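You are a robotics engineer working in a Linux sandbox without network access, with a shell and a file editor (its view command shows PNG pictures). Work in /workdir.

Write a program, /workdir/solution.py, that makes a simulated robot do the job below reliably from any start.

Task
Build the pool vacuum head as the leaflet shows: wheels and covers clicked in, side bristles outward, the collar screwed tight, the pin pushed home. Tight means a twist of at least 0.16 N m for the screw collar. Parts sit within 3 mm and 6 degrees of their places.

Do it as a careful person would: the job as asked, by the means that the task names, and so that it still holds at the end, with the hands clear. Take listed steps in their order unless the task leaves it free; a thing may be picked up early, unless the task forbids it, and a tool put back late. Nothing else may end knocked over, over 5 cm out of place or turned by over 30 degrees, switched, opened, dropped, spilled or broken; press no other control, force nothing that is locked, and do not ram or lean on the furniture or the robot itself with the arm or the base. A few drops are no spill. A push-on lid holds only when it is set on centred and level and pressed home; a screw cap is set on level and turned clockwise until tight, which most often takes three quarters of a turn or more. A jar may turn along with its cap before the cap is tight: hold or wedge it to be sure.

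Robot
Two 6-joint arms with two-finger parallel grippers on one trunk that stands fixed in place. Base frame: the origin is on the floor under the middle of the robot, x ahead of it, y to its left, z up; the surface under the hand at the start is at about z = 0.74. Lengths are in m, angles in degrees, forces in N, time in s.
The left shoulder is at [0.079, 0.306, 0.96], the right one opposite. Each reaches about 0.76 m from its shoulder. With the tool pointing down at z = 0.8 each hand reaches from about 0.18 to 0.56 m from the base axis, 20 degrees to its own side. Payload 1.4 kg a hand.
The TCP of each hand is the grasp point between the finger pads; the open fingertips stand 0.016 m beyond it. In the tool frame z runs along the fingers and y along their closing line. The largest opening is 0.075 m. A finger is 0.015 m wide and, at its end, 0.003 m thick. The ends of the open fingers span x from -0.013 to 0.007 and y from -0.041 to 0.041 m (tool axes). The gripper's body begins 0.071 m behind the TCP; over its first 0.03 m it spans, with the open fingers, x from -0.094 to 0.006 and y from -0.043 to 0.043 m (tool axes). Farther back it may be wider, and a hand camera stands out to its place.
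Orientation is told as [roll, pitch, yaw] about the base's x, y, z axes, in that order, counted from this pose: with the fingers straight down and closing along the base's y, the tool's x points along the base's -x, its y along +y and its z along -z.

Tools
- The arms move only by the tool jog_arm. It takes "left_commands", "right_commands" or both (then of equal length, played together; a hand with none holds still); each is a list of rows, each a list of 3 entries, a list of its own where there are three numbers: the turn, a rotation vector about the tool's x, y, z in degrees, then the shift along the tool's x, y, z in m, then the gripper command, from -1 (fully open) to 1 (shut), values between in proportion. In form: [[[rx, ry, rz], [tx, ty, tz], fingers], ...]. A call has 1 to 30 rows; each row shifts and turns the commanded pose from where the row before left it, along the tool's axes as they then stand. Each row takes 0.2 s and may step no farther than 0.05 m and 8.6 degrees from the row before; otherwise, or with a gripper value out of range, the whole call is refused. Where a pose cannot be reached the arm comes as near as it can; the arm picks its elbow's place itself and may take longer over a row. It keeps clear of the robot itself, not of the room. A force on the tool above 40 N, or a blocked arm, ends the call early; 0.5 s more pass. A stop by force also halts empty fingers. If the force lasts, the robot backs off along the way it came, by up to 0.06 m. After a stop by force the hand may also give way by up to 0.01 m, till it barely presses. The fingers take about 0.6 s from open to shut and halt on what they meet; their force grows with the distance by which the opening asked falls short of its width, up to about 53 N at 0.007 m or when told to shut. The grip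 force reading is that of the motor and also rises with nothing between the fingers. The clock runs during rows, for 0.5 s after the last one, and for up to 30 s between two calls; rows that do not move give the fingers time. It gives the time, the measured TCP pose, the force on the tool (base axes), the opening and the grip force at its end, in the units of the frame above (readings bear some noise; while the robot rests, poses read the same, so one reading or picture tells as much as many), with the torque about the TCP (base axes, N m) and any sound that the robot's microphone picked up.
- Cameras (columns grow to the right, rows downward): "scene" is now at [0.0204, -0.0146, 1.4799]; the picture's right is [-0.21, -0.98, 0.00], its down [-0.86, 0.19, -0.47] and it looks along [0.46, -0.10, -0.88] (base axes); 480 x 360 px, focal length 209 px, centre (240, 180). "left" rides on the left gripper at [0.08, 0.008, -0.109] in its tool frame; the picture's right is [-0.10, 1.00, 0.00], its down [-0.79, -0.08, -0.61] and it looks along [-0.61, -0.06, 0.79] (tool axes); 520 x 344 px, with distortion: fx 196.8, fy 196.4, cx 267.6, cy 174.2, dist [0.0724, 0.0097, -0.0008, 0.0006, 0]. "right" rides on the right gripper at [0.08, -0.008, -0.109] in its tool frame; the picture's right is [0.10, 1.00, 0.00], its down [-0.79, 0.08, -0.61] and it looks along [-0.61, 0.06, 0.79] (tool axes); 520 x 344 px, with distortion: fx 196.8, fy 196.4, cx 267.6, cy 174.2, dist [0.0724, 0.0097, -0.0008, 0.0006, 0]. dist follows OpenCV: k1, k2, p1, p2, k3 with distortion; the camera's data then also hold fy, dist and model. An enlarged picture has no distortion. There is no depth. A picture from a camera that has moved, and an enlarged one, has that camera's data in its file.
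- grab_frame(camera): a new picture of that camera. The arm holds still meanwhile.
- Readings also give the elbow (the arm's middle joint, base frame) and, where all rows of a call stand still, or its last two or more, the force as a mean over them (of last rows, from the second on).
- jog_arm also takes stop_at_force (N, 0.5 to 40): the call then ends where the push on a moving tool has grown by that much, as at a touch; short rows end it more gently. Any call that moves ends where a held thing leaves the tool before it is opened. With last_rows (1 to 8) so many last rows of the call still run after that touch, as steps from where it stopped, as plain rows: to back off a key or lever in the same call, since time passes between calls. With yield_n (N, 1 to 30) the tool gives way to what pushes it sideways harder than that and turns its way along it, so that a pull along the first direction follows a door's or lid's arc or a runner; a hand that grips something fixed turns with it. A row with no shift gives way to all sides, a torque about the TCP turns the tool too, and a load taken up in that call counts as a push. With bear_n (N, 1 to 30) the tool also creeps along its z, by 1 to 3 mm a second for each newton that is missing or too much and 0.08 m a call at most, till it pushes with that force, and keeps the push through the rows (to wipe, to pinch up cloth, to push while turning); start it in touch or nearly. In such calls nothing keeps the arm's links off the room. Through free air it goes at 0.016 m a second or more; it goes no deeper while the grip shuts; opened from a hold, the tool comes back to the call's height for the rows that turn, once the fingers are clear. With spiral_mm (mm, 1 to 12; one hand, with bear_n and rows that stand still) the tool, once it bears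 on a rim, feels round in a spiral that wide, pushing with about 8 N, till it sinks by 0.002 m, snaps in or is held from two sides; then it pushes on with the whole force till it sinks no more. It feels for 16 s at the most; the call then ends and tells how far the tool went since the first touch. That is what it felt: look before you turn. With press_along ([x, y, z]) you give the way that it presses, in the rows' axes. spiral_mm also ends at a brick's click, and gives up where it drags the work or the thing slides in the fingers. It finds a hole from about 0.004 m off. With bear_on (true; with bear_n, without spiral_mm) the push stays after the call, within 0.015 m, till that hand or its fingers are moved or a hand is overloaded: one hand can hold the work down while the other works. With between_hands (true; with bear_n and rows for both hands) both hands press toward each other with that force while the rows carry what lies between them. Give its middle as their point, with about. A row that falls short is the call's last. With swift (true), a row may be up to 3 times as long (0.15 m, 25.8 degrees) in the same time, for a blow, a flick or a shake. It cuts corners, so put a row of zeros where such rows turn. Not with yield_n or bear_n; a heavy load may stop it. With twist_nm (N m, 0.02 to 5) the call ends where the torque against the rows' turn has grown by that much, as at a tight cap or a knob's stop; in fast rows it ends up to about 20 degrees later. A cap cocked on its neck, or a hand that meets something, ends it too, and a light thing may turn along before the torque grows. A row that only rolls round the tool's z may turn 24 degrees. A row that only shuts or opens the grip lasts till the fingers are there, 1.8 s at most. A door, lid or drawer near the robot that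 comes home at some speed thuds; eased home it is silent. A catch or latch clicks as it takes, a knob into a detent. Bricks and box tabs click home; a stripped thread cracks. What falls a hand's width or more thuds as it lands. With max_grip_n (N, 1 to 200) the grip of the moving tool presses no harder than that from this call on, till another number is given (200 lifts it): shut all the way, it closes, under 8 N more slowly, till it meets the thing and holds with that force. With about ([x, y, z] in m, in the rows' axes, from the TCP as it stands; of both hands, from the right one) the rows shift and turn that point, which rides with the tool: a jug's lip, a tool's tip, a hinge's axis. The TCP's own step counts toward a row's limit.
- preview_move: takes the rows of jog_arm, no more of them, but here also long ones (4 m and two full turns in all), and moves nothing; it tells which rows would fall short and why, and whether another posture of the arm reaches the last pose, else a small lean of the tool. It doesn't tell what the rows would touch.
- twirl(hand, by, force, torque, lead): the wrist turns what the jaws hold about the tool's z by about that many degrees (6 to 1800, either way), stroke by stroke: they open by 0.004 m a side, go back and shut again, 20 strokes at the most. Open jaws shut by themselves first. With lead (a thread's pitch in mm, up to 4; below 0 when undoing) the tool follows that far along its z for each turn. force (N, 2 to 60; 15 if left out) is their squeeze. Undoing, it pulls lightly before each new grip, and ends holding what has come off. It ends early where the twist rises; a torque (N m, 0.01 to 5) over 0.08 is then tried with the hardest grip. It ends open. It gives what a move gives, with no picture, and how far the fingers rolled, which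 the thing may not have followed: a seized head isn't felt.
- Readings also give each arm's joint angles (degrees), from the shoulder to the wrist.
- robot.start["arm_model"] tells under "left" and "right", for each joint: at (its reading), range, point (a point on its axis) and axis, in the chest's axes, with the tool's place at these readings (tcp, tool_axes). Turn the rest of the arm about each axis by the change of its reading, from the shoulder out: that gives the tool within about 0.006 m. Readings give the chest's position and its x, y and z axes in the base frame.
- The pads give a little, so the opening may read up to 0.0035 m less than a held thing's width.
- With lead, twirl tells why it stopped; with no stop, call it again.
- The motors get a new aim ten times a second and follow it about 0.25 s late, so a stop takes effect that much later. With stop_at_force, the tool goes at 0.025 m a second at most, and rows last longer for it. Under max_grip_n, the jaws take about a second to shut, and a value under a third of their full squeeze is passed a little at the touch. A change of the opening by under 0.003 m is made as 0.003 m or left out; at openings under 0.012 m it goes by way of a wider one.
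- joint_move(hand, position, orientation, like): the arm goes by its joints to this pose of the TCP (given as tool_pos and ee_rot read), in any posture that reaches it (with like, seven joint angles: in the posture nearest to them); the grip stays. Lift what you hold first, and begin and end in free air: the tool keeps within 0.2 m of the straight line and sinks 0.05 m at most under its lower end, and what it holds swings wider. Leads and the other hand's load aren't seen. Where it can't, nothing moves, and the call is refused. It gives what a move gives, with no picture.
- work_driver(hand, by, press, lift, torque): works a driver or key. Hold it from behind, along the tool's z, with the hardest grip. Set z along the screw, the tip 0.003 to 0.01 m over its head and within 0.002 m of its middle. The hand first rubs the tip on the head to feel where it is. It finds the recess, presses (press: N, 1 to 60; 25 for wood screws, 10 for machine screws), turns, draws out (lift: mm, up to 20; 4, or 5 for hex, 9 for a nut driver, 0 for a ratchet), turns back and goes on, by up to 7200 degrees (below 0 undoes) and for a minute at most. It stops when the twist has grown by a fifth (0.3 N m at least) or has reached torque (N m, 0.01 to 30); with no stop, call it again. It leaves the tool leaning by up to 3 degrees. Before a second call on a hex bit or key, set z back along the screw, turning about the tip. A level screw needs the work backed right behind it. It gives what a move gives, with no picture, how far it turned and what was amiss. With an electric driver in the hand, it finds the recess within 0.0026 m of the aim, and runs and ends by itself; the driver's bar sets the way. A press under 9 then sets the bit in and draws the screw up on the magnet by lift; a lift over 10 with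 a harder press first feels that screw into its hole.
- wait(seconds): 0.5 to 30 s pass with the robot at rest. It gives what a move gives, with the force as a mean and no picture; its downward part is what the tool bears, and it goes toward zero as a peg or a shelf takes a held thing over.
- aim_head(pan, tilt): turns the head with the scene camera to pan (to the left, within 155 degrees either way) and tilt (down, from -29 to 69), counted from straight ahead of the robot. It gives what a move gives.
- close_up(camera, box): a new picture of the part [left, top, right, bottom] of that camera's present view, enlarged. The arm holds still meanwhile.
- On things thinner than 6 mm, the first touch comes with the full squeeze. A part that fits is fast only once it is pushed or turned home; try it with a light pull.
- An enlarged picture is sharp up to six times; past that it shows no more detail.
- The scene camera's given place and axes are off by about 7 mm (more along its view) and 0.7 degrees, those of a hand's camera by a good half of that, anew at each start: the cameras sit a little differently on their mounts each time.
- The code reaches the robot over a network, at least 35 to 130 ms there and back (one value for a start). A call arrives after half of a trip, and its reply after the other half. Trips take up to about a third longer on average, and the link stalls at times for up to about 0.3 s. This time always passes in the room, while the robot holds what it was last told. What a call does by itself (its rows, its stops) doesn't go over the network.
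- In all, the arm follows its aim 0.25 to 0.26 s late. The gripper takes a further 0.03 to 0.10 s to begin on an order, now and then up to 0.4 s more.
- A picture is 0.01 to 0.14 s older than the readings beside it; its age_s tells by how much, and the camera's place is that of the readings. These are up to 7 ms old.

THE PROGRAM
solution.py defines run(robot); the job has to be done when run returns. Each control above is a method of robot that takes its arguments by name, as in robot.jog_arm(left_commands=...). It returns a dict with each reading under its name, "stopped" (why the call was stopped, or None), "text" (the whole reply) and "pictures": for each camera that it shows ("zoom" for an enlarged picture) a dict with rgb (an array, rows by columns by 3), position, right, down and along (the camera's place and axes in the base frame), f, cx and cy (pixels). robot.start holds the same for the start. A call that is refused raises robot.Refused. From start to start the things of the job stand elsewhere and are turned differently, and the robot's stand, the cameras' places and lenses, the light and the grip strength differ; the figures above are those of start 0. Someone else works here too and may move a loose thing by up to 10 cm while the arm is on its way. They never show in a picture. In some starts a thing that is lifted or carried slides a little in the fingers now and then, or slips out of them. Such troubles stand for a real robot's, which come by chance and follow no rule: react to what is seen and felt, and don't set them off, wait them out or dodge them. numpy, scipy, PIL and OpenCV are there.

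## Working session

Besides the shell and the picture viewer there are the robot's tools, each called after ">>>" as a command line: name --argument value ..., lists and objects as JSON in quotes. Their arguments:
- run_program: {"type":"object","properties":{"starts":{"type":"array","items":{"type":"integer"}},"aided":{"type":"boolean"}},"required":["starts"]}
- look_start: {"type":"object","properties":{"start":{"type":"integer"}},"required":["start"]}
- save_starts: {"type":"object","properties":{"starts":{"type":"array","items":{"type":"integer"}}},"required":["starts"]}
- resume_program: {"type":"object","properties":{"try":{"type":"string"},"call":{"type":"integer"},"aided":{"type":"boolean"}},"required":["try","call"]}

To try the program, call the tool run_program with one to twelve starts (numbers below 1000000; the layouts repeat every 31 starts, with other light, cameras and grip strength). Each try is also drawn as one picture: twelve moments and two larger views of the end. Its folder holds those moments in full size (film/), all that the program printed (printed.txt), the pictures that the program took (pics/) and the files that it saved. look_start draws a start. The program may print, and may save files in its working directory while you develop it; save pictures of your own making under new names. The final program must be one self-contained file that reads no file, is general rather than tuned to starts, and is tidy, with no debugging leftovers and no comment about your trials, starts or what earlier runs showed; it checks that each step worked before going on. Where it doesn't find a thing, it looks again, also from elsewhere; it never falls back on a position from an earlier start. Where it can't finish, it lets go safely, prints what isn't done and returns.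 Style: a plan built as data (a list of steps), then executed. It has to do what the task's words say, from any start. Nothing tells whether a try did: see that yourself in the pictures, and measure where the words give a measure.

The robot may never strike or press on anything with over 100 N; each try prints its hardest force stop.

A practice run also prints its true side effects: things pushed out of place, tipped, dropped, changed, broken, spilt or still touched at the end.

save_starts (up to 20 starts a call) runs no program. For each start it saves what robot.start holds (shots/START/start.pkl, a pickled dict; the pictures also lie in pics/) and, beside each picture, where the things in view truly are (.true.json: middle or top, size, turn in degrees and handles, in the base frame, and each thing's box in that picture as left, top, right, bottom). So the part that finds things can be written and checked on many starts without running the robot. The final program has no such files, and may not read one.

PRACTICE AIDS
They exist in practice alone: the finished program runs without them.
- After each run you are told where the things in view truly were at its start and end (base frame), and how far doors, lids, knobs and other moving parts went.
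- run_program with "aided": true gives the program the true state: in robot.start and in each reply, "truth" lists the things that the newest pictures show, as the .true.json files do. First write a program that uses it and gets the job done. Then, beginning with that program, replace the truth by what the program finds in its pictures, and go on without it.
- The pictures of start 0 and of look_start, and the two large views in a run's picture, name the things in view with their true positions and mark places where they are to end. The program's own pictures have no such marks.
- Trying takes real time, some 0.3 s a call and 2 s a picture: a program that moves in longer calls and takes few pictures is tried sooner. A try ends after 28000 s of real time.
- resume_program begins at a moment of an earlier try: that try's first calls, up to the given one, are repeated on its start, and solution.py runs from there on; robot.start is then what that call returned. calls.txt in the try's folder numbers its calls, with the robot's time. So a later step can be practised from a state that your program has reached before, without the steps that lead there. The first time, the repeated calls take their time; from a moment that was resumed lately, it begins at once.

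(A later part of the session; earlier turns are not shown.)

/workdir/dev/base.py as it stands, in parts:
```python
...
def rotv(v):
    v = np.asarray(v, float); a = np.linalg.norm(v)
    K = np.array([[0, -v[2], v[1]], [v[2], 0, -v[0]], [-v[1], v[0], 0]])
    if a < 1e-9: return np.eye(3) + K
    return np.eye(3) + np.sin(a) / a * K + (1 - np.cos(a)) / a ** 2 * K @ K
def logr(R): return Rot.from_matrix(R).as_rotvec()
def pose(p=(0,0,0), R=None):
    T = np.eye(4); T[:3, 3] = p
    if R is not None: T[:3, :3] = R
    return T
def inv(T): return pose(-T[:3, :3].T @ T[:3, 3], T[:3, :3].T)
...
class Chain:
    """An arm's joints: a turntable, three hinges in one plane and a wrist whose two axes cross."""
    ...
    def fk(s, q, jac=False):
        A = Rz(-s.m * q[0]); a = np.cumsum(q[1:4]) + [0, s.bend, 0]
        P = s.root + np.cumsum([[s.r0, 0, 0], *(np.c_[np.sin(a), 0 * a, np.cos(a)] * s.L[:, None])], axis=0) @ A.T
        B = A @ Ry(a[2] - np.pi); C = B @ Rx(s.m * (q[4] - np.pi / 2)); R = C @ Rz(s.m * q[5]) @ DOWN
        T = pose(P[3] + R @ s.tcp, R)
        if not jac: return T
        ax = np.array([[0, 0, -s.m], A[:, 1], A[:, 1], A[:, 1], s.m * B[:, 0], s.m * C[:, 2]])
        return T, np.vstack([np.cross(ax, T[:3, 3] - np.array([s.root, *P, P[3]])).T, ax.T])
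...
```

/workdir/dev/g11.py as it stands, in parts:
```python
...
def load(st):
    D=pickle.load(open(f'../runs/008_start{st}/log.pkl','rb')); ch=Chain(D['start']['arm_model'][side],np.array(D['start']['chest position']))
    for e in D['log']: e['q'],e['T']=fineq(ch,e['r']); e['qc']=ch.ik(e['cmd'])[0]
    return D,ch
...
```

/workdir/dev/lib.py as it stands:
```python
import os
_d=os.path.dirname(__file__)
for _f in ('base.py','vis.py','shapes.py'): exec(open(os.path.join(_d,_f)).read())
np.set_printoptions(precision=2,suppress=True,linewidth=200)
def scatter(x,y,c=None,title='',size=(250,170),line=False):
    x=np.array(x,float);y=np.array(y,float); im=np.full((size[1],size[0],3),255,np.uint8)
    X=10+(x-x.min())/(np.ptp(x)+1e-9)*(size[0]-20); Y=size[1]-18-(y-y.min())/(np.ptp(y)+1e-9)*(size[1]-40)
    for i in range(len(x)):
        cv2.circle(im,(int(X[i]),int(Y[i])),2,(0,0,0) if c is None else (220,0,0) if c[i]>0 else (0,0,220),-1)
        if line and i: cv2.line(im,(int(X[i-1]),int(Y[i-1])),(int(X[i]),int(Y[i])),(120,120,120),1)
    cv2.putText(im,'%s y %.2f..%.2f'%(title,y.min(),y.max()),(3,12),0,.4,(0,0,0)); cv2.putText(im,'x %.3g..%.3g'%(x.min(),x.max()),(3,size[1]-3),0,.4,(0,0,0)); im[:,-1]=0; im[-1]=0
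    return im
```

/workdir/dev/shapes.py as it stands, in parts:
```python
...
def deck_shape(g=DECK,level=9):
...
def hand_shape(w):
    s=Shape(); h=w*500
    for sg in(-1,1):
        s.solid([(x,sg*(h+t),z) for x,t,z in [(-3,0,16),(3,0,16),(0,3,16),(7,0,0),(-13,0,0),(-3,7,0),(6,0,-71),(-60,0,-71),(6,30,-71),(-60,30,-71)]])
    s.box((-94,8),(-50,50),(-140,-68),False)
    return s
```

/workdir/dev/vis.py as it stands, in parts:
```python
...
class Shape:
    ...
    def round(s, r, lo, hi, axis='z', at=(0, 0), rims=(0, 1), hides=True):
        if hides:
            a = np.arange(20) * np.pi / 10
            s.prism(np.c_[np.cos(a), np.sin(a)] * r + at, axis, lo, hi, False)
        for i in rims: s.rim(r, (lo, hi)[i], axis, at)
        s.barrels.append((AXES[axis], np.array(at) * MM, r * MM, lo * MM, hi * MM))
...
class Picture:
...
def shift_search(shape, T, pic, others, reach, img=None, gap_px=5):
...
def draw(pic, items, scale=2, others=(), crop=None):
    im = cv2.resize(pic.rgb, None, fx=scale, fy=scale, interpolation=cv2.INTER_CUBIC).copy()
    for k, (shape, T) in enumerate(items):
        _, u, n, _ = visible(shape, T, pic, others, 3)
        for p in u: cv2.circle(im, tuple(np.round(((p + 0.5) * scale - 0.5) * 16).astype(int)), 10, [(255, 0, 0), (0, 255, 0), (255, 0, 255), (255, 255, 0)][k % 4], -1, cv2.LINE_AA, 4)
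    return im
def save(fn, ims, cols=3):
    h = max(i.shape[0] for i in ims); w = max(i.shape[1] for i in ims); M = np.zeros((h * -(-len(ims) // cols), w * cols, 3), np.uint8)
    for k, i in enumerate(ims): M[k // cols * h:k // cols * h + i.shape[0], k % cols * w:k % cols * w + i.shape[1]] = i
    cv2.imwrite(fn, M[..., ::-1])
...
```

View /workdir/tmp/a.png

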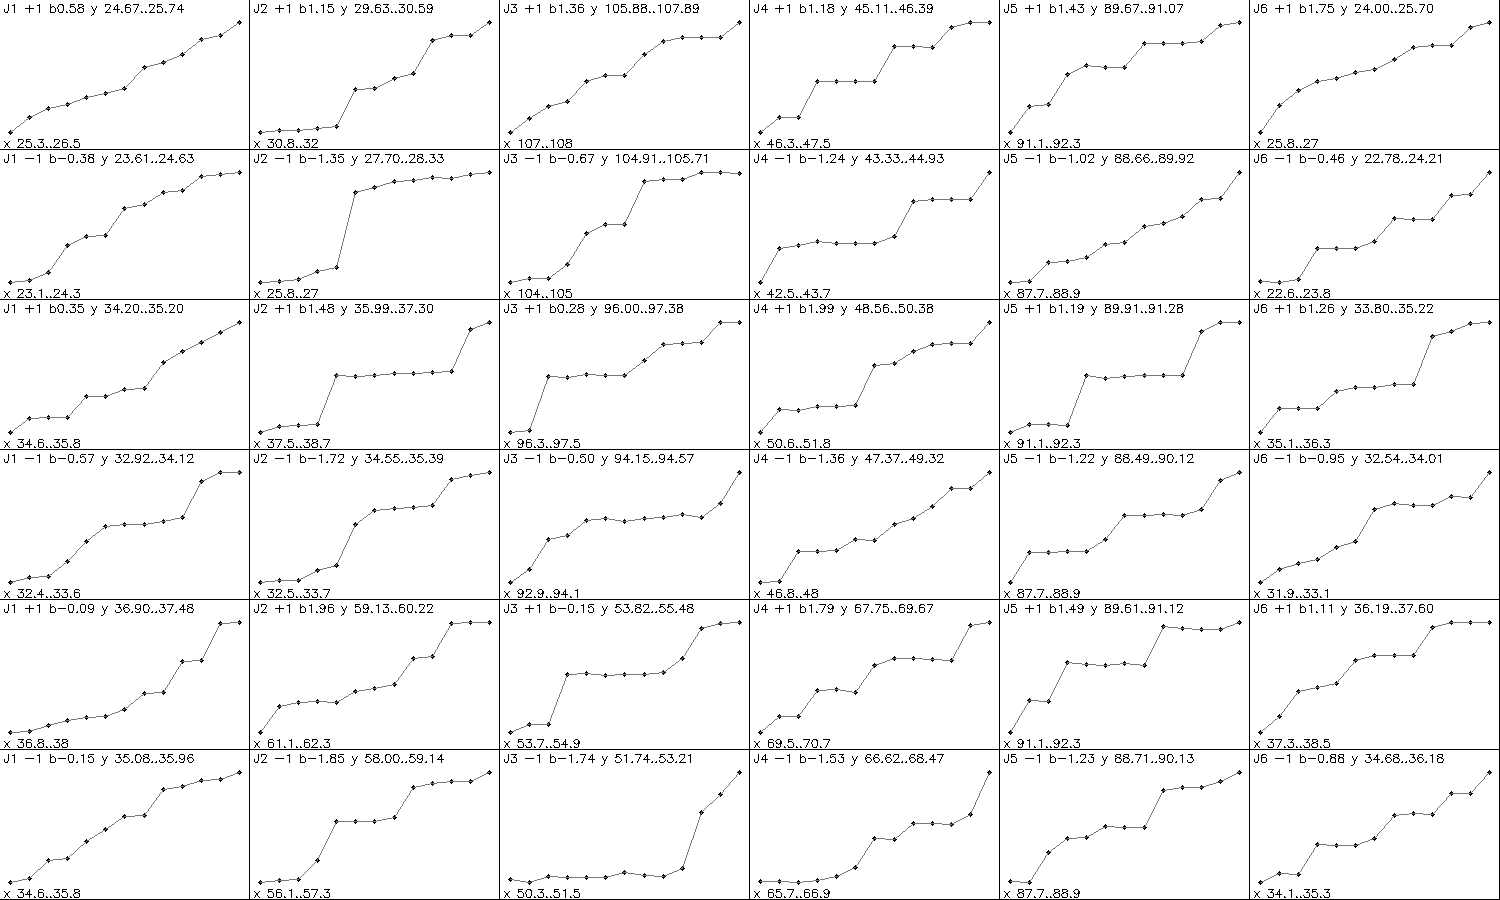

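```bash
cd /workdir/dev && cat > g12.py <<'E'
from g11 import *
R={j:[] for j in range(6)}; ims=[]
for st in(2,13,5):
    D,ch=load(st)
    for e in D['log']:
        r=e['r']; F=np.r_[r.get(side+'_mean force',r[side+'_wrist_force']),r[side+'_moment']]; e['F']=F; e['tau']=ch.fk(e['q'],True)[1].T@F
    for j in(0,4,5):
        for sg in(1,-1):
            L=[e for e in D['log'] if e['tag']==('fine',j,sg)]
            t=np.array([-sg*e['tau'][j] for e in L]); dq=np.diff([sg*np.degrees(e['q'][j]) for e in L]); b=np.array([sg*np.degrees(e['qc'][j]-e['q'][j]) for e in L])
            R[j]+=list(zip(dq,(t-t.mean())[1:],(b-b.mean())[1:]))
    L=[e for e in D['log'] if e['tag'][0] in('fine','rev','up','rep')]
    for j in range(6): ims.append(scatter(range(len(L)),[np.degrees(e['qc'][j]-e['q'][j]) for e in L],title='J%d'%(j+1)))
    for j in (0,4,5): 
        x=np.array([np.degrees(e['qc'][j]-e['q'][j]) for e in L]); y=np.array([e['tau'][j] for e in L]); k=np.polyfit(y,x,1); ims.append(scatter(x,y,title='J%d'%(j+1))); ims.append(scatter(range(len(L)),x-np.polyval(k,y),title='res %.2f'%k[0]))
for j in(0,4,5):
    a=np.array(R[j]); print(j,np.corrcoef(a.T)[1],np.polyfit(a[:,2],a[:,1],1))
save('../tmp/a.png',ims,6)
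E
python g12.py
```

```text
0 [ 0.11  1.   -0.19] [-0.4   0.01]
4 [-0.18  1.    0.26] [ 0.18 -0.  ]
5 [-0.01  1.    0.15] [ 0.06 -0.  ]
```

View /workdir/tmp/a.png

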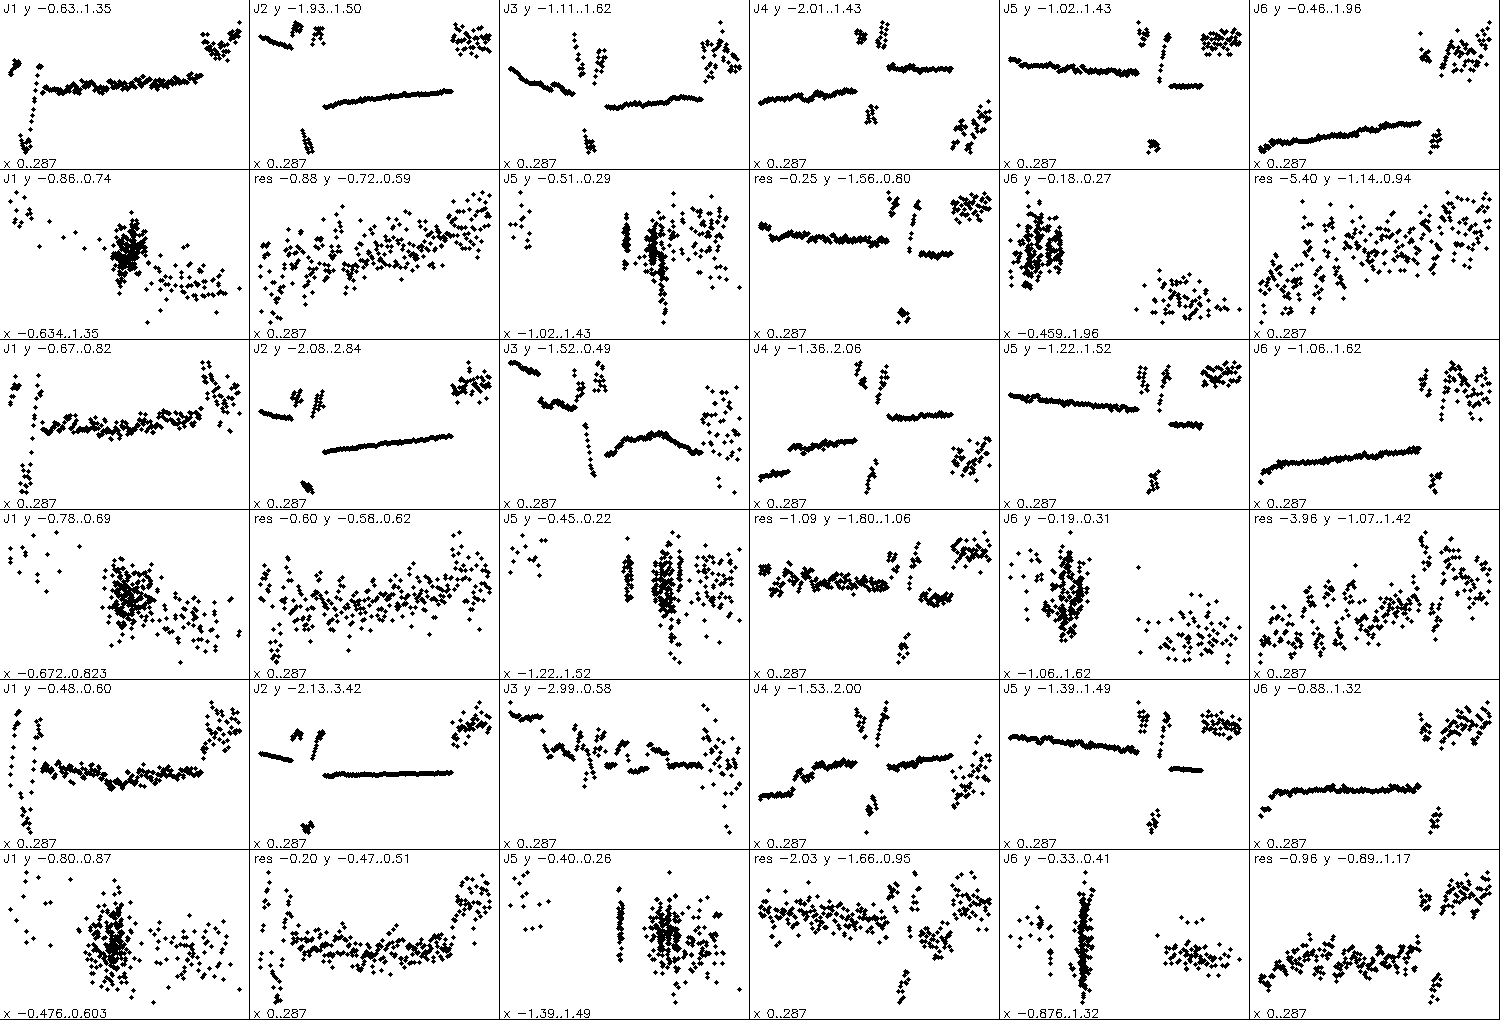

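```bash
cd /workdir/dev && cat > g13.py <<'E'
from g11 import *
import sys
s0=deck_shape(DECK,level=0); s1=deck_shape(DECK); G=0.05/2**.5
def coarse(pic,Td,oth):
    rgb=pic.rgb.astype(np.float32); blue=np.clip(((rgb[...,2]-rgb[...,0])/(rgb[...,2]+rgb[...,0]+30)-0.1)*400,0,80)
    import copy; best=None; p2=copy.copy(pic); p2.img=cv2.GaussianBlur(blue,(0,0),.7); info=np.diag([1/.015**2]*3+[1/.07**2]*3)
    for roll in np.radians([-6,-3,0,3,6]):
        T=pic.T@pose(R=rotv([0,0,roll]))@inv(pic.T)@Td
        d,sc,um=shift_search(s0,T,pic,oth,35,blue)
        a=pic.ray(um)[0];b=pic.ray(um+d)[0]; v=np.cross(a,b)/np.linalg.norm(a)/np.linalg.norm(b)
        T=pose(pic.T[:3,3])@pose(R=rotv(v))@pose(-pic.T[:3,3])@T
        T,q,H,n=fit(s0,T,[p2],info,oth,(16,10,6,3)); T,q,H,n=fit(s0,T,[pic],info,oth,(3,2))
        if best is None or q*n>best[1]*best[2]: best=(T,q,n)
    return best[0]
st=int(sys.argv[1]); D,ch=load(st); info=np.diag([1/.004**2]*3+[1/.02**2]*3)
c=[t for t in D['start']['truth'] if 'deck' in t['name']][0]['centre']; Td=pose([0.3457+G*round((c[0]-.3457)/G),G*round(c[1]/G),0.756]); out=[]; ims=[]
for e in D['log']:
    if 'z' in e:
        oth=[(hand_shape(e['r']['right_gripper_width']),e['T'],0.005)]; pic=Picture(e['z'])
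        if 'w' in e:
            w=Picture(e['w']); T=coarse(w,Td,oth); T=fit(s1,T,[w,pic],info,oth,(4,3,2),gap_px=7)[0]
        T,q,H,n=fit(s1,T,[pic],info,oth,(8,4,2) if e['tag'][0] in('press','bear') else (4,2),gap_px=6); e['D']=T; e['Q']=q; e['cam']=pic.T
        if 'w' in e or e['tag'][0]=='bear': ims.append(draw(pic,[(s1,T)],1,oth))
        del e['z']; e.pop('w',0)
print(np.percentile([e['Q'] for e in D['log'] if 'Q' in e],[0,10,50,90]))
save(f'../tmp/t{st}.png',ims,4); pickle.dump(D,open(f'../tmp/g13_{st}.pkl','wb'))
E
export OMP_NUM_THREADS=1; (python g13.py 2 & python g13.py 13; wait; python g13.py 5)
cat > g14.py <<'E'
from g11 import *
ims=[]
for st in(2,13,5):
    D=pickle.load(open(f'../tmp/g13_{st}.pkl','rb')); ch=Chain(D['start']['arm_model'][side],np.array(D['start']['chest position']))
    L=[e for e in D['log'] if 'D' in e and e['tag'][0] in('first','fine','rev','rep')]; D0=L[0]['D']
    for e in L:
        Tt=D0@inv(e['D'])@e['T']; e['Tt']=Tt; e['err']=np.r_[Tt[:3,3]-e['T'][:3,3],logr(Tt[:3,:3]@e['T'][:3,:3].T)]; e['dq']=np.degrees(np.linalg.solve(ch.fk(e['q'],True)[1],e['err']))
    for j in range(6):
        M=[e for e in L if e['tag']==('rev',j)]
        ims.append(scatter([np.degrees(e['q'][j]) for e in M],[e['dq'][j] for e in M],title='J%d rev'%(j+1),line=True))
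    for j in range(3): ims.append(scatter(range(len(L)),[e['err'][j]*1e3 for e in L],title='xyz'[j],line=True))
    for j in range(3): ims.append(scatter(range(len(L)),[np.degrees(e['err'][3+j]) for e in L],title='r'+'xyz'[j],line=True))
    M=[e for e in L if e['tag'][0]=='rep']; print(np.std([e['err'][:3] for e in M],0)*1e3,np.degrees(np.std([e['err'][3:] for e in M],0)),np.std([e['Tt'][:3,3]-e['cmd'][:3,3] for e in M],0)*1e3)
save('../tmp/a.png',ims,6)
E
python g14.py
```

```text
[0.19 0.28 0.33 0.55]
[0.21 0.36 0.56 0.59]
[0.21 0.3  0.49 0.51]
[0.24 0.31 0.19] [0.2  0.12 0.09] [1.09 0.78 0.66]
[0.48 0.3  0.26] [0.14 0.22 0.05] [1.32 1.43 0.95]
[0.51 0.43 0.34] [0.14 0.17 0.06] [1.17 0.97 0.83]
```

View /workdir/tmp/a.png

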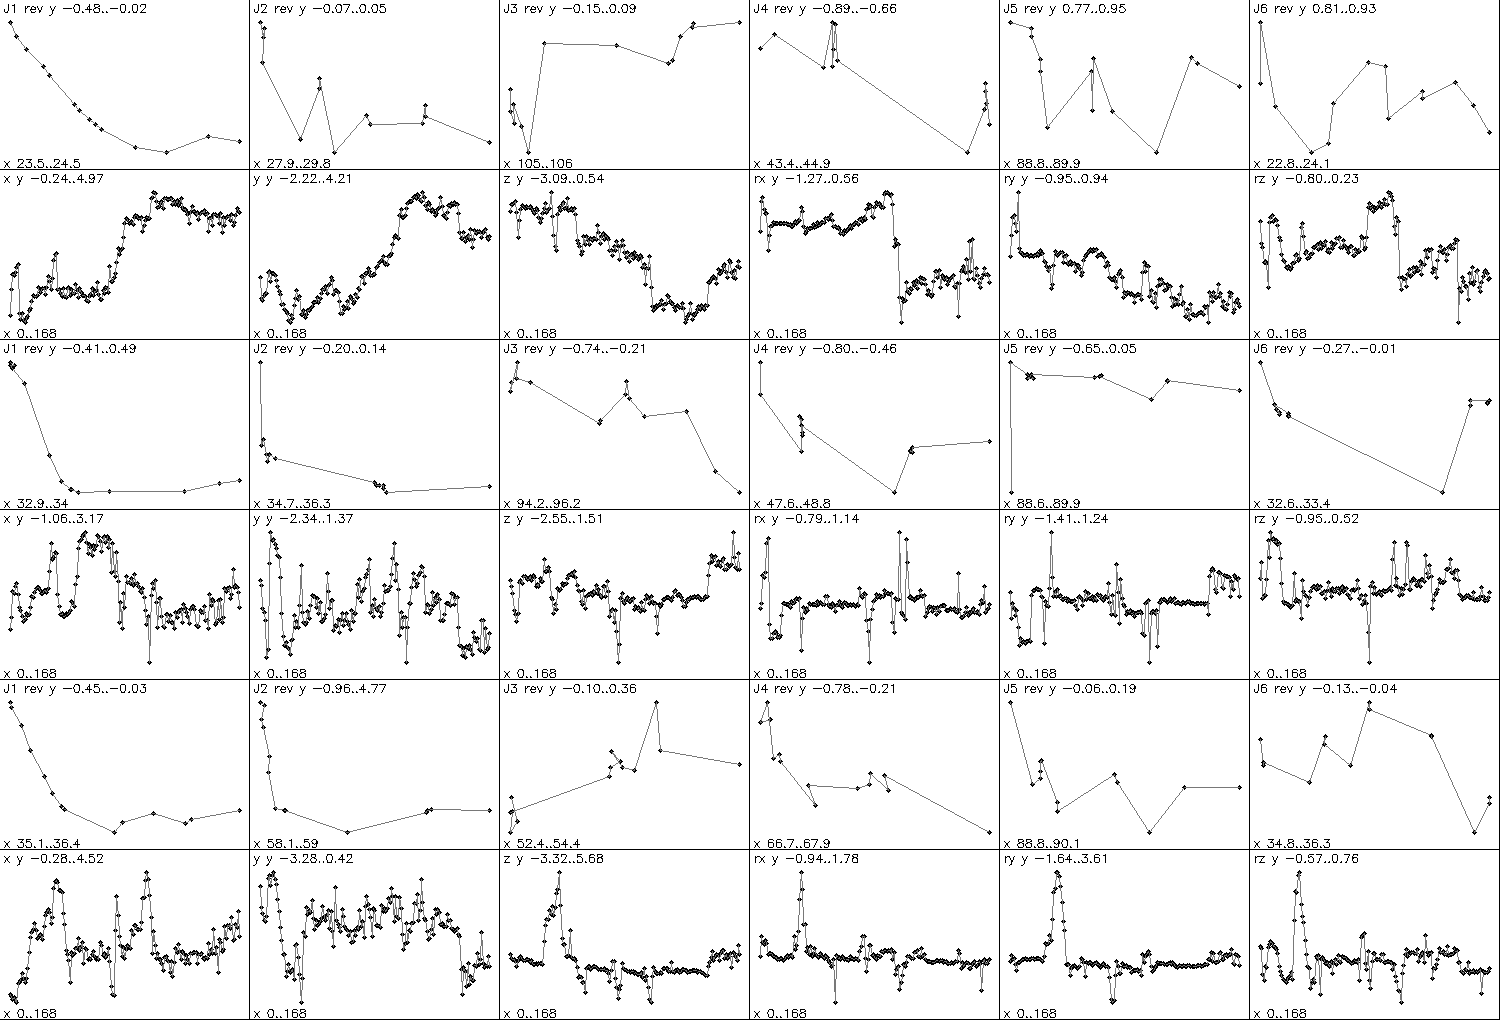

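```bash
cd /workdir/dev && cat > g15.py <<'E'
from g11 import *
np.set_printoptions(precision=1)
for st in(13,):
    D=pickle.load(open(f'../tmp/g13_{st}.pkl','rb')); ch=Chain(D['start']['arm_model'][side],np.array(D['start']['chest position']))
    for e in D['log']:
        if e['tag'][0] in('press','bear'):
            r=e['r']; F=np.r_[r.get(side+'_mean force',r[side+'_wrist_force']),r[side+'_moment']]
            if e['cmd'][2,3]<.78 or e['tag'][0]=='bear':print(e['tag'][0][0],e['tag'][1],'%.3f'%e['cmd'][2,3],(e['T'][:3,3]-[*e['cmd'][:2,3],.772])*1e3,'dq',np.degrees(e['qc']-e['q']),'F',np.array(r[side+'_wrist_force']),'M',F[3:]*10,'J',ch.fk(e['q'],True)[1][2]*100)
E
python g15.py | cut -c1-170
```

```text
p 0 0.778 [ 1.8  2.9 14.9] dq [-0.1  1.7 -0.4  0.1  0.2 -0.2] F [0.3 0.3 3.2] M [-0.5  1.1 -0.5] J [  0.  -34.5 -18.    3.   -2.5   0.1]
p 0 0.772 [1.5 2.9 8.9] dq [-0.1  1.7 -0.5  0.1  0.2 -0.2] F [0.9 0.2 3.8] M [-0.7  1.2 -0.4] J [  0.  -34.5 -17.8   3.1  -2.5   0.1]
p 0 0.766 [1.2 2.8 2.1] dq [-0.1  1.6 -0.6  0.2  0.2 -0.2] F [0.7 1.2 3.8] M [-0.7  0.9 -0.3] J [  0.  -34.5 -17.4   3.1  -2.5   0.1]
p 0 0.760 [1.8 3.7 0.5] dq [-0.2  2.2 -0.3 -0.4  0.2 -0.3] F [-0.7  0.1  6.7] M [-1.1  0.9 -0.5] J [  0.  -34.6 -17.5   3.   -2.5   0.1]
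p 0 0.754 [1.9 3.5 0.1] dq [-0.2  2.9 -0.1 -1.3  0.2 -0.3] F [-1.1  0.2  9.2] M [-1.6  0.5 -0.7] J [  0.  -34.6 -17.4   3.   -2.5   0.1]
p 0 0.748 [ 1.8  3.4 -0.3] dq [-0.1  3.7  0.  -2.3  0.3 -0.2] F [-3.3 -2.4 13. ] M [-1.6 -0.5 -0.6] J [  0.  -34.5 -17.4   3.   -2.6   0.1]
p 0 0.742 [ 1.9  3.3 -0.7] dq [-0.1  4.5  0.1 -3.2  0.3 -0.2] F [-3.1 -1.9 15.1] M [-1.7  0.5 -0.8] J [  0.  -34.5 -17.4   3.   -2.6   0.1]
p 0 0.736 [ 1.7  3.4 -1. ] dq [-0.1  5.3  0.2 -4.1  0.3 -0.2] F [-4.6 -3.6 17.9] M [-0.8 -0.4 -1.2] J [  0.  -34.5 -17.4   3.   -2.6   0.1]
p 0 0.730 [ 1.6  3.5 -1.5] dq [ 0.   6.   0.4 -5.1  0.7 -0. ] F [-4.8 -4.5 22. ] M [-1.7  0.  -0.8] J [  0.  -34.5 -17.3   3.1  -2.7   0.1]
p 0 0.724 [ 1.5  3.9 -1.9] dq [ 0.   6.8  0.5 -6.   0.9  0. ] F [-5.7 -5.2 24.9] M [-1.5 -1.1 -0.9] J [  0.  -34.5 -17.3   3.1  -2.7   0.1]
p 0 0.718 [ 1.5  3.9 -2.2] dq [ 0.1  7.5  0.6 -7.   1.1  0.2] F [-5.6 -4.8 28.7] M [-1.2 -0.9 -1. ] J [  0.  -34.5 -17.2   3.2  -2.8   0.1]
p 0 0.712 [ 0.9  4.1 -3.6] dq [ 0.1  7.8  1.3 -8.6  1.2  0.2] F [-5.4 -3.8 30.2] M [-1.5 -2.3 -0.8] J [  0.  -34.5 -16.9   3.4  -2.8   0.1]
p 0 0.706 [ 0.   3.6 -6.1] dq [ 0.1  8.3  1.3 -9.5  1.2  0.2] F [-5.4 -5.  31.8] M [-1.8 -2.6 -0.5] J [  0.  -34.4 -16.7   3.6  -2.8   0.1]
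p 0 0.700 [ 0.   3.7 -6.4] dq [  0.1   8.9   1.7 -10.8   1.3   0.2] F [-6.7 -5.5 34.9] M [-1.6 -3.2 -1.5] J [  0.  -34.4 -16.6   3.7  -2.8   0.1]
p 0 0.710 [ 1.2  4.1 -3.5] dq [ 0.1  7.8  1.8 -9.4  1.3  0.2] F [-3.4 -3.1 30.6] M [-2.2 -1.9 -0.9] J [  0.  -34.5 -16.9   3.6  -2.8   0.1]
p 0 0.725 [ 1.7  4.7 -1.6] dq [ 0.1  5.8  1.8 -7.3  1.4  0.3] F [ 3.1  1.8 23.6] M [-2.8 -0.6  0.1] J [  0.  -34.6 -17.    3.5  -2.8   0.1]
p 0 0.740 [ 1.9  4.1 -0.8] dq [ 0.2  3.8  1.6 -5.   1.4  0.3] F [ 2.5  2.3 16.4] M [-2.  -1.1 -0.2] J [  0.  -34.6 -17.1   3.5  -2.8   0.1]
p 0 0.755 [2.3 3.7 0.1] dq [ 0.3  2.   1.  -2.3  1.4  0.4] F [ 6.4  3.6 10.7] M [-1.9  0.7 -0.1] J [  0.  -34.6 -17.2   3.4  -2.8   0.1]
p 0 0.770 [2.2 3.8 1.2] dq [0.3 0.2 0.4 0.1 1.4 0.4] F [6.3 4.4 3.6] M [-0.6  0.7  0. ] J [  0.  -34.6 -17.2   3.3  -2.8   0.1]
b 0 0.782 [ 1.6  3.1 -1.5] dq [ 0.2 -1.1 -1.   3.3  1.2  0.3] F [-6.  -3.8 20.5] M [-1.3 -0.4 -0.6] J [  0.  -34.5 -17.2   3.2  -2.8   0.1]
p 1.57 0.778 [ 2.4  3.1 16.5] dq [ 0.4  1.5  0.5 -0.9  0.9 -0.7] F [ 0.5 -0.5  3.5] M [-0.1  1.4 -0.4] J [  0.  -34.5 -18.5   2.6   2.9  -0. ]
p 1.57 0.772 [ 3.   3.8 11.6] dq [ 0.3  1.6  0.7 -1.1  0.9 -0.7] F [1.6 0.2 3.1] M [-0.4  1.7 -1.1] J [  0.  -34.6 -18.3   2.5   2.9  -0. ]
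p 1.57 0.766 [1.1 2.4 5. ] dq [ 0.3  1.8  0.2 -0.9  0.9 -0.7] F [1.  0.2 3.9] M [-0.5  1.3 -0.5] J [  0.  -34.4 -17.8   2.6   2.9  -0. ]
p 1.57 0.760 [1.4 3.1 0.8] dq [ 0.2  2.   0.3 -1.2  0.8 -0.8] F [1.  0.5 5. ] M [ 0.   1.7 -0.6] J [  0.  -34.5 -17.7   2.6   2.9  -0. ]
p 1.57 0.754 [1.3 3.2 0.4] dq [ 0.2  2.7  0.5 -2.2  0.7 -0.8] F [-0.2 -1.7  8.7] M [-0.1  1.9 -0.4] J [  0.  -34.5 -17.7   2.6   3.   -0. ]
p 1.57 0.748 [ 1.4  3.2 -0.1] dq [ 0.1  3.5  0.7 -3.1  0.6 -0.8] F [-3.6 -3.5 11.4] M [ 1.1  1.2 -0.4] J [  0.  -34.5 -17.6   2.6   3.   -0. ]
p 1.57 0.742 [ 1.4  3.2 -0.5] dq [ 0.   4.2  0.8 -4.1  0.4 -0.8] F [-4.9 -4.1 14.8] M [1.2 0.8 0. ] J [  0.  -34.5 -17.6   2.6   3.1  -0. ]
p 1.57 0.736 [ 1.4  2.8 -0.8] dq [-0.1  5.   0.9 -5.   0.1 -0.8] F [-6.3 -5.2 18.6] M [2.4 0.4 0.3] J [  0.  -34.4 -17.5   2.7   3.1  -0. ]
p 1.57 0.730 [ 2.   2.2 -1.3] dq [-0.   5.8  1.  -5.9 -0.1 -0.8] F [-7.2 -4.7 22.6] M [2.2 0.5 0.2] J [  0.  -34.4 -17.5   2.7   3.2  -0.1]
p 1.57 0.724 [ 2.   2.2 -1.7] dq [-0.1  6.4  1.5 -7.3 -0.3 -0.9] F [-8.  -5.  24.9] M [2.7 0.2 0.3] J [  0.  -34.4 -17.4   2.8   3.3  -0. ]
p 1.57 0.718 [ 1.9  2.5 -2. ] dq [-0.3  7.2  1.6 -8.3 -0.6 -0.8] F [-6.3 -2.9 27.7] M [2.6 0.3 0.4] J [  0.  -34.4 -17.3   2.9   3.4  -0.1]
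p 1.57 0.712 [ 1.3  1.8 -3.9] dq [-0.3  7.7  1.8 -9.4 -0.7 -0.8] F [-8.6 -3.2 30.8] M [3.  0.4 0.5] J [  0.  -34.3 -17.1   3.1   3.4  -0. ]
p 1.57 0.706 [ 0.7  1.5 -6.1] dq [ -0.4   8.    2.1 -10.6  -0.8  -0.9] F [-8.3 -5.4 32.2] M [3.3 0.1 0.9] J [  0.  -34.3 -16.8   3.3   3.4  -0. ]
p 1.57 0.700 [ 0.6  1.6 -6.5] dq [ -0.5   8.8   2.2 -11.7  -1.   -0.9] F [-8.7 -4.7 36. ] M [3.4 0.5 0.8] J [  0.  -34.3 -16.7   3.3   3.4  -0. ]
p 1.57 0.710 [ 1.7  2.2 -3.7] dq [ -0.5   7.7   2.3 -10.3  -1.1  -0.9] F [-5.2 -1.3 31.2] M [2.  0.9 0.2] J [  0.  -34.4 -17.    3.2   3.5  -0. ]
p 1.57 0.725 [ 2.1  2.3 -1.5] dq [-0.5  5.7  2.3 -8.1 -1.1 -0.8] F [-2.6  1.9 23.1] M [1.6 0.8 0.4] J [  0.  -34.4 -17.2   3.1   3.5  -0. ]
p 1.57 0.740 [ 2.3  2.2 -0.6] dq [-0.4  3.6  2.1 -5.8 -1.1 -0.8] F [ 0.9  5.4 16. ] M [-0.7  0.7 -0.3] J [  0.  -34.4 -17.3   3.1   3.5  -0.1]
p 1.57 0.755 [2.5 2.2 0.4] dq [-0.4  1.7  1.7 -3.3 -1.  -0.8] F [4.1 6.1 9.3] M [-1.2  0.6 -1.1] J [  0.  -34.4 -17.3   3.    3.5  -0.1]
p 1.57 0.770 [2.4 2.1 1.1] dq [-0.4 -0.2  1.1 -0.8 -1.  -0.7] F [4.6 5.6 1.4] M [-0.6  0.1 -1.2] J [  0.  -34.4 -17.4   3.    3.5  -0.1]
b 1.57 0.782 [ 3.2  3.6 -1.2] dq [-0.4 -1.7 -0.1  2.6 -0.8 -0.7] F [-5.1 -3.  20.2] M [ 0.9  2.1 -0.1] J [  0.  -34.6 -17.6   2.7   3.4  -0.1]
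p -0.8 0.778 [ 3.2  2.9 16.5] dq [-0.5  1.3  0.9 -1.2 -0.8  0.4] F [-0.2  0.8  4.6] M [-1.6  0.9  1.2] J [  0.  -34.5 -19.7   0.6  -4.    0.1]
p -0.8 0.772 [2.2 2.4 9.5] dq [-0.5  1.4  0.5 -1.  -0.8  0.4] F [-0.4  0.5  2.6] M [-1.8  0.8  1. ] J [  0.  -34.4 -19.3   0.6  -4.    0.1]
p -0.8 0.766 [2.7 2.8 4. ] dq [-0.5  1.4  0.6 -1.  -0.8  0.4] F [-0.4  1.4  3.9] M [-1.5  0.5  0.8] J [  0.  -34.4 -19.1   0.6  -4.    0.1]
p -0.8 0.760 [3.2 3.1 0.9] dq [-0.5  1.8  0.8 -1.6 -0.7  0.4] F [-1.3  0.4  5.1] M [-1.8  0.6  0.9] J [  0.  -34.5 -18.9   0.6  -4.1   0.1]
p -0.8 0.754 [3.2 3.  0.4] dq [-0.3  2.5  1.  -2.6 -0.4  0.4] F [-1.5 -0.6  8.2] M [-2.2  0.7  0.2] J [  0.  -34.5 -18.9   0.6  -4.2   0.1]
p -0.8 0.748 [3.1 3.  0.2] dq [-0.3  3.4  1.  -3.5 -0.2  0.3] F [ 1.  -0.3 13. ] M [-1.6  1.2  0.6] J [  0.  -34.5 -18.9   0.6  -4.2   0.1]
p -0.8 0.742 [ 3.1  3.  -0.3] dq [ 0.   4.2  1.2 -4.5  0.4  0.4] F [-1.9 -2.6 16.3] M [-2.1  1.6 -0.1] J [  0.  -34.4 -18.8   0.6  -4.4   0.1]
p -0.8 0.736 [ 2.7  3.4 -0.8] dq [ 0.1  5.   1.3 -5.5  0.7  0.4] F [-4.  -2.7 19.9] M [-2.5  0.4  0.2] J [  0.  -34.4 -18.7   0.7  -4.5   0.1]
p -0.8 0.730 [ 2.7  3.4 -1.3] dq [ 0.3  5.8  1.3 -6.4  1.1  0.5] F [-7.  -5.3 23.7] M [-2.7 -1.7 -0.6] J [  0.  -34.4 -18.7   0.7  -4.6   0.1]
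p -0.8 0.724 [ 2.8  3.7 -1.7] dq [ 0.3  6.4  2.  -8.   1.3  0.5] F [-7.1 -6.9 27.7] M [-3.1 -2.3 -0.8] J [  0.  -34.4 -18.5   0.9  -4.7   0. ]
p -0.8 0.718 [ 2.4  3.7 -2.5] dq [ 0.4  7.1  2.1 -9.1  1.6  0.6] F [-5.5 -7.4 29. ] M [-3.5 -1.6 -0.8] J [  0.  -34.4 -18.4   1.   -4.7   0. ]
p -0.8 0.712 [ 1.1  2.7 -6. ] dq [  0.5   7.5   2.1 -10.    1.7   0.6] F [-6.7 -6.6 32. ] M [-3.3 -2.5 -1.2] J [  0.  -34.2 -18.    1.2  -4.8  -0. ]
p -0.8 0.706 [ 1.1  2.7 -6.3] dq [  0.6   8.4   2.  -10.8   2.    0.8] F [-7.4 -7.6 35.5] M [-3.6 -2.8 -1.1] J [  0.  -34.2 -18.    1.2  -4.8   0. ]
p -0.8 0.771 [-0.1  0.2  1.6] dq [ 0.1  0.4  0.  -0.4  0.3  0.2] F [-2.  -2.2  2. ] M [ 0.6 -0.2  0.2] J [  0.  -34.6 -18.6   1.   -5.2   0.1]
b -0.8 0.782 [ 5.   2.6 -1.1] dq [ 0.5 -2.2  0.4  2.3  0.9  0.9] F [-4.3 -4.9 21.7] M [-3.  -0.4  0.1] J [  0.  -34.6 -18.7   0.8  -4.5   0.1]
```

```bash
cd /workdir/dev
cat > v2.py <<'E'
from lib import *
ims={}
for st in(13,2,3):
    D=pickle.load(open(f'../runs/006_start{st}/log.pkl','rb'))
    for e in D['log']:
        if e['tag']!='deck': ims.setdefault(e['tag'],[]).append(e['z'][1]['rgb'])
print({k:len(v) for k,v in ims.items()})
save('../tmp/a.png',ims['cover'][::2][:3]+ims['brush'][::1][:6]+ims['pin'][::2][:3],3)
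save('../tmp/b.png',ims['wheel'][::2][:3]+ims['ballast'][::2][:3]+ims['slip'][::2][:3]+ims['swivel'][::2][:3],3)
E
python v2.py
```

```text
Traceback (most recent call last):
  File "/workdir/dev/v2.py", line 6, in <module>
    if e['tag']!='deck': ims.setdefault(e['tag'],[]).append(e['z'][1]['rgb'])
                         ~~~~~~~~~~~~~~^^^^^^^^^^^^^
TypeError: unhashable type: 'dict'
```

View /workdir/tmp/a.png

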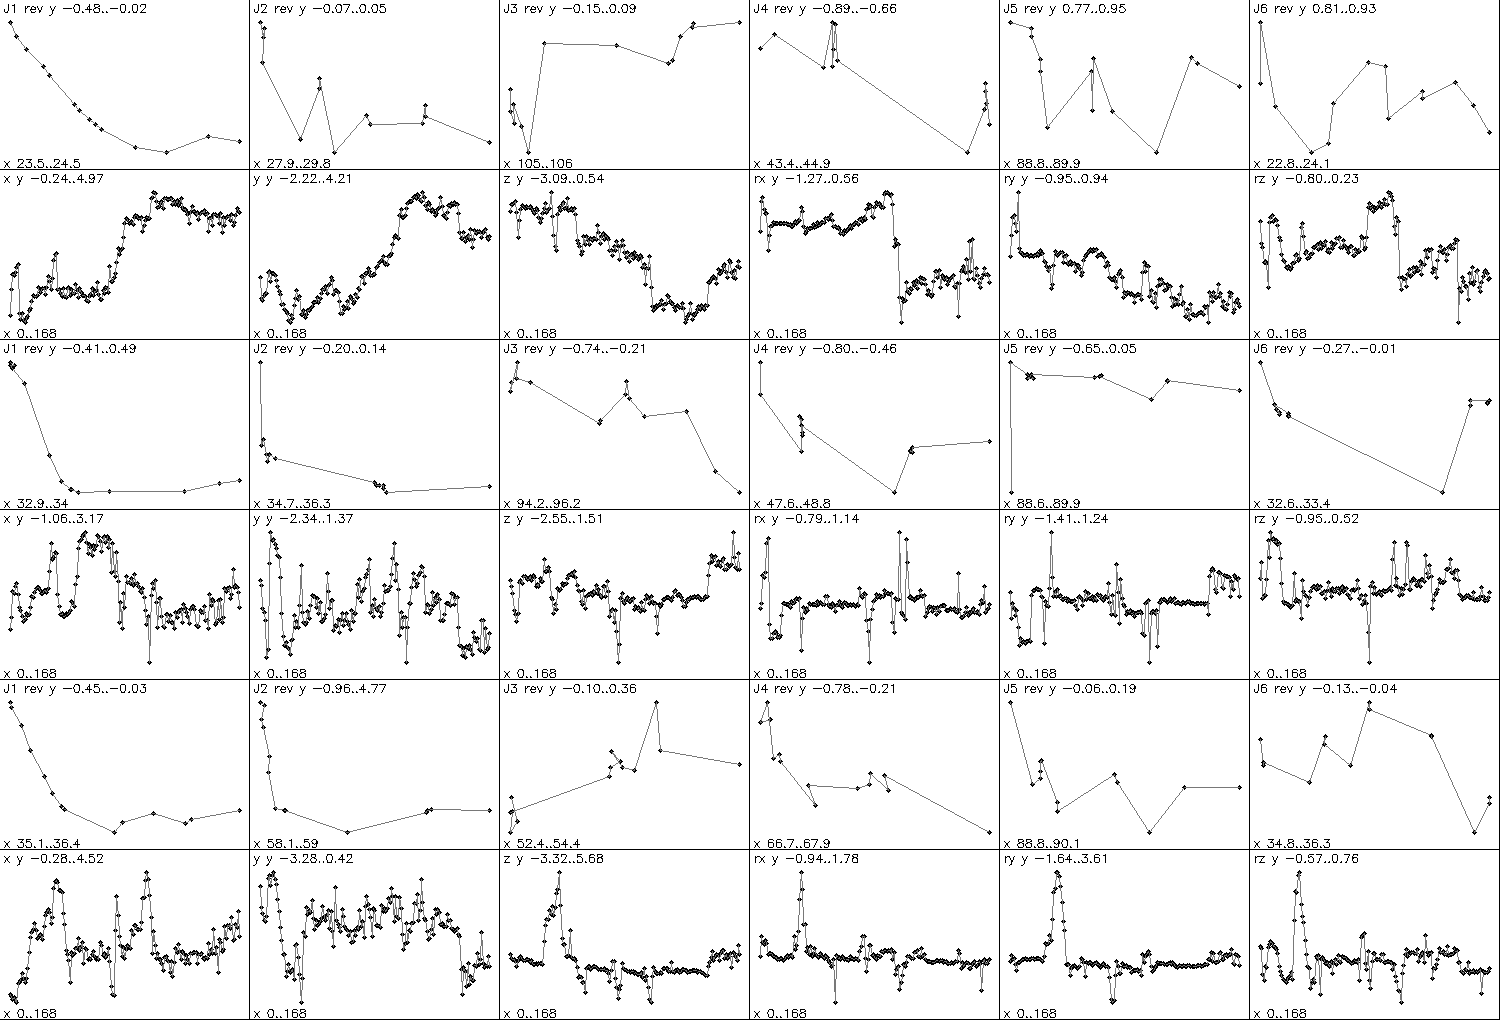

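View /workdir/tmp/b.png

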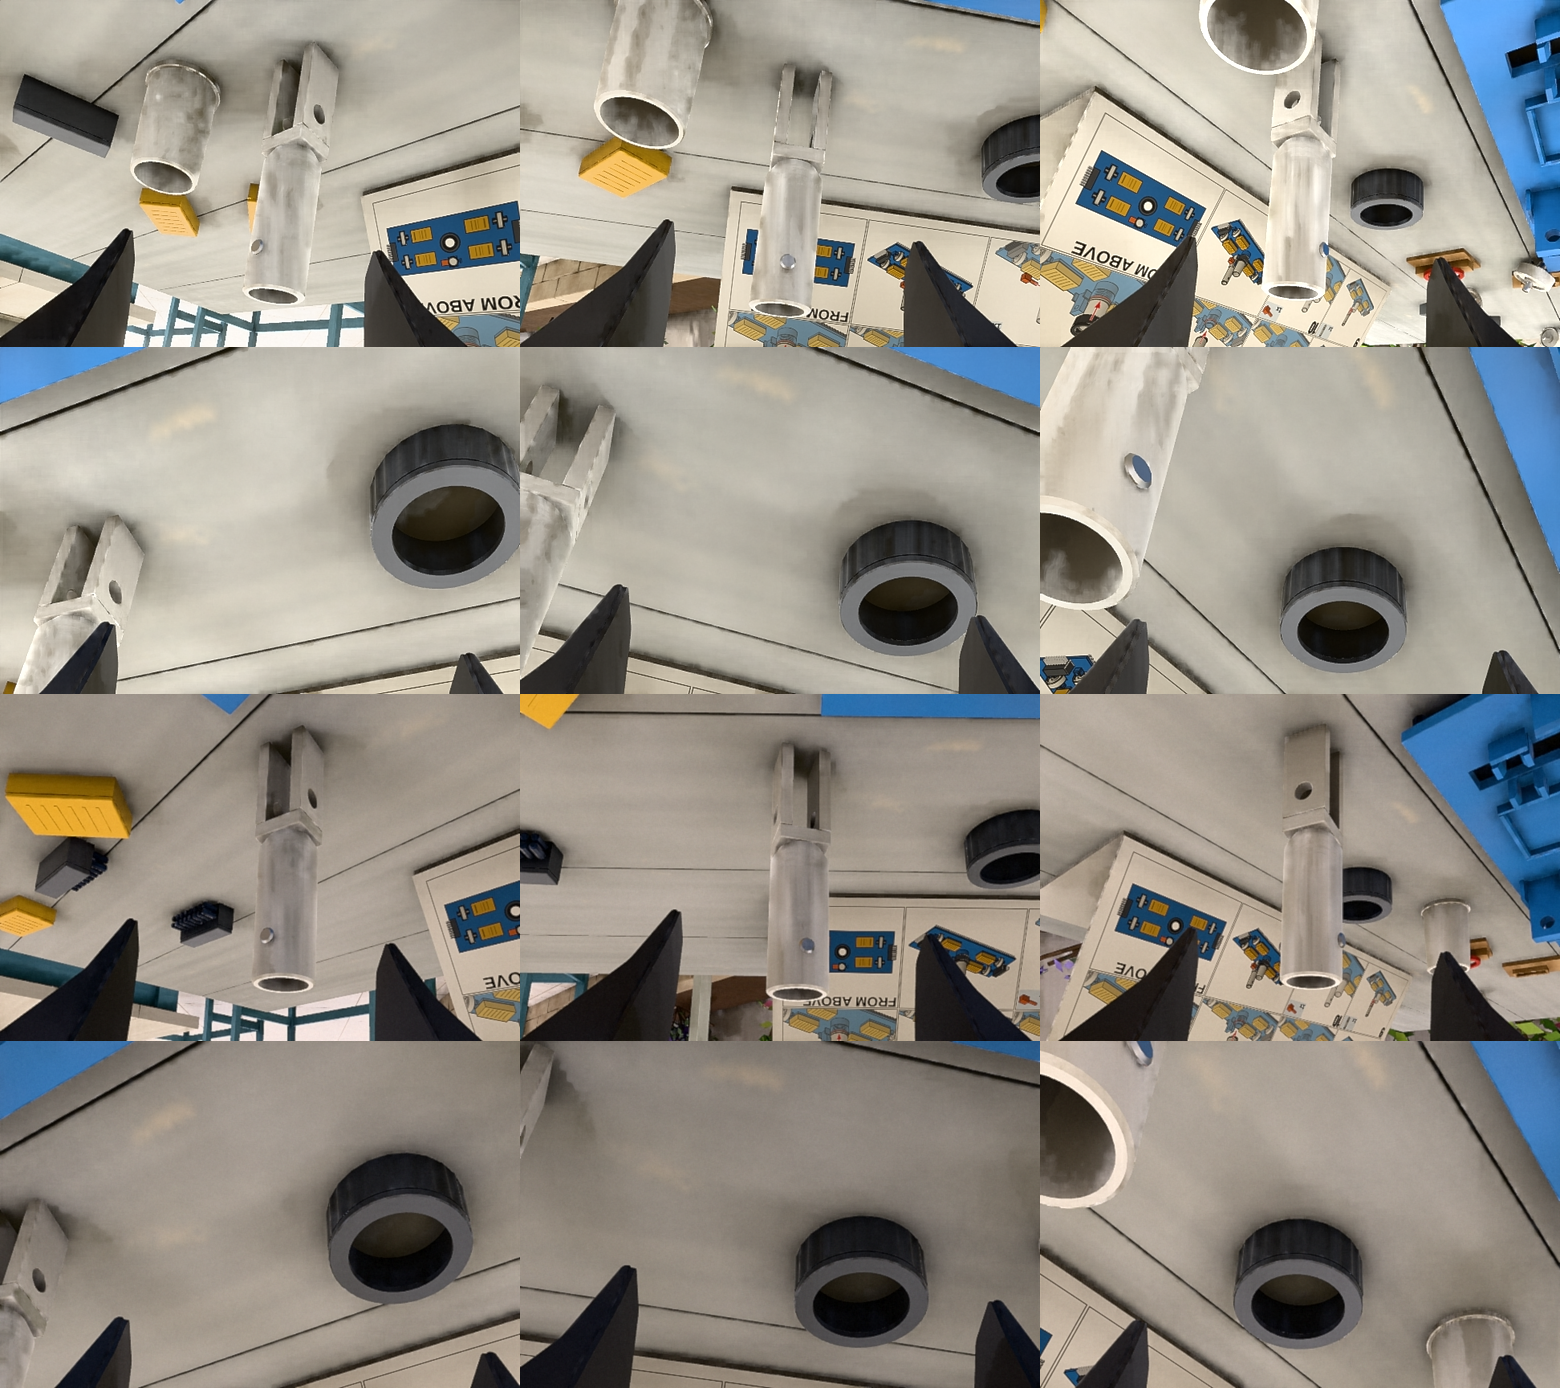

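```bash
cd /workdir/dev && cat > v2.py <<'E'
from lib import *
ims={}
for st in(13,2,3):
    D=pickle.load(open(f'../runs/006_start{st}/log.pkl','rb'))
    for e in D['log']:
        if e['tag']!='deck': ims.setdefault(e['tag']['name'],[]).append(e['z'][1]['rgb']); t=e['tag']
print({k:len(v) for k,v in ims.items()},t)
save('../tmp/a.png',ims['weight cover'][::2][:3]+ims['side brush'][::1][:6]+ims['fork pin'][::2][:3],3)
save('../tmp/b.png',ims['vacuum wheel'][::2][:3]+ims['ballast weight'][::2][:3]+ims['slip ring'][::2][:3]+ims['hose swivel'][::2][:3],3)
E
python v2.py
```

```text
Traceback (most recent call last):
  File "/workdir/dev/v2.py", line 6, in <module>
    if e['tag']!='deck': ims.setdefault(e['tag']['name'],[]).append(e['z'][1]['rgb']); t=e['tag']
                                        ~~~~~~~~^^^^^^^^
TypeError: tuple indices must be integers or slices, not str
```

```bash
cd /workdir/dev && sed -i "s/e\['tag'\]\['name'\]/[x for x in e['tag'] if isinstance(x,dict)][0]['name']/" v2.py && python v2.py
```

```text
{'weight cover': 10, 'fork pin': 12, 'vacuum wheel': 12, 'ballast weight': 11, 'slip ring': 10, 'hose swivel': 4, 'side brush': 8} ('swivel', {'name': 'hose swivel', 'centre': [0.577, 0.244, 0.769], 'size': [0.043, 0.043, 0.059], 'yaw': -162.0, 'tilt': 0, 'foot_top_z': [0.74, 0.799]})
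```

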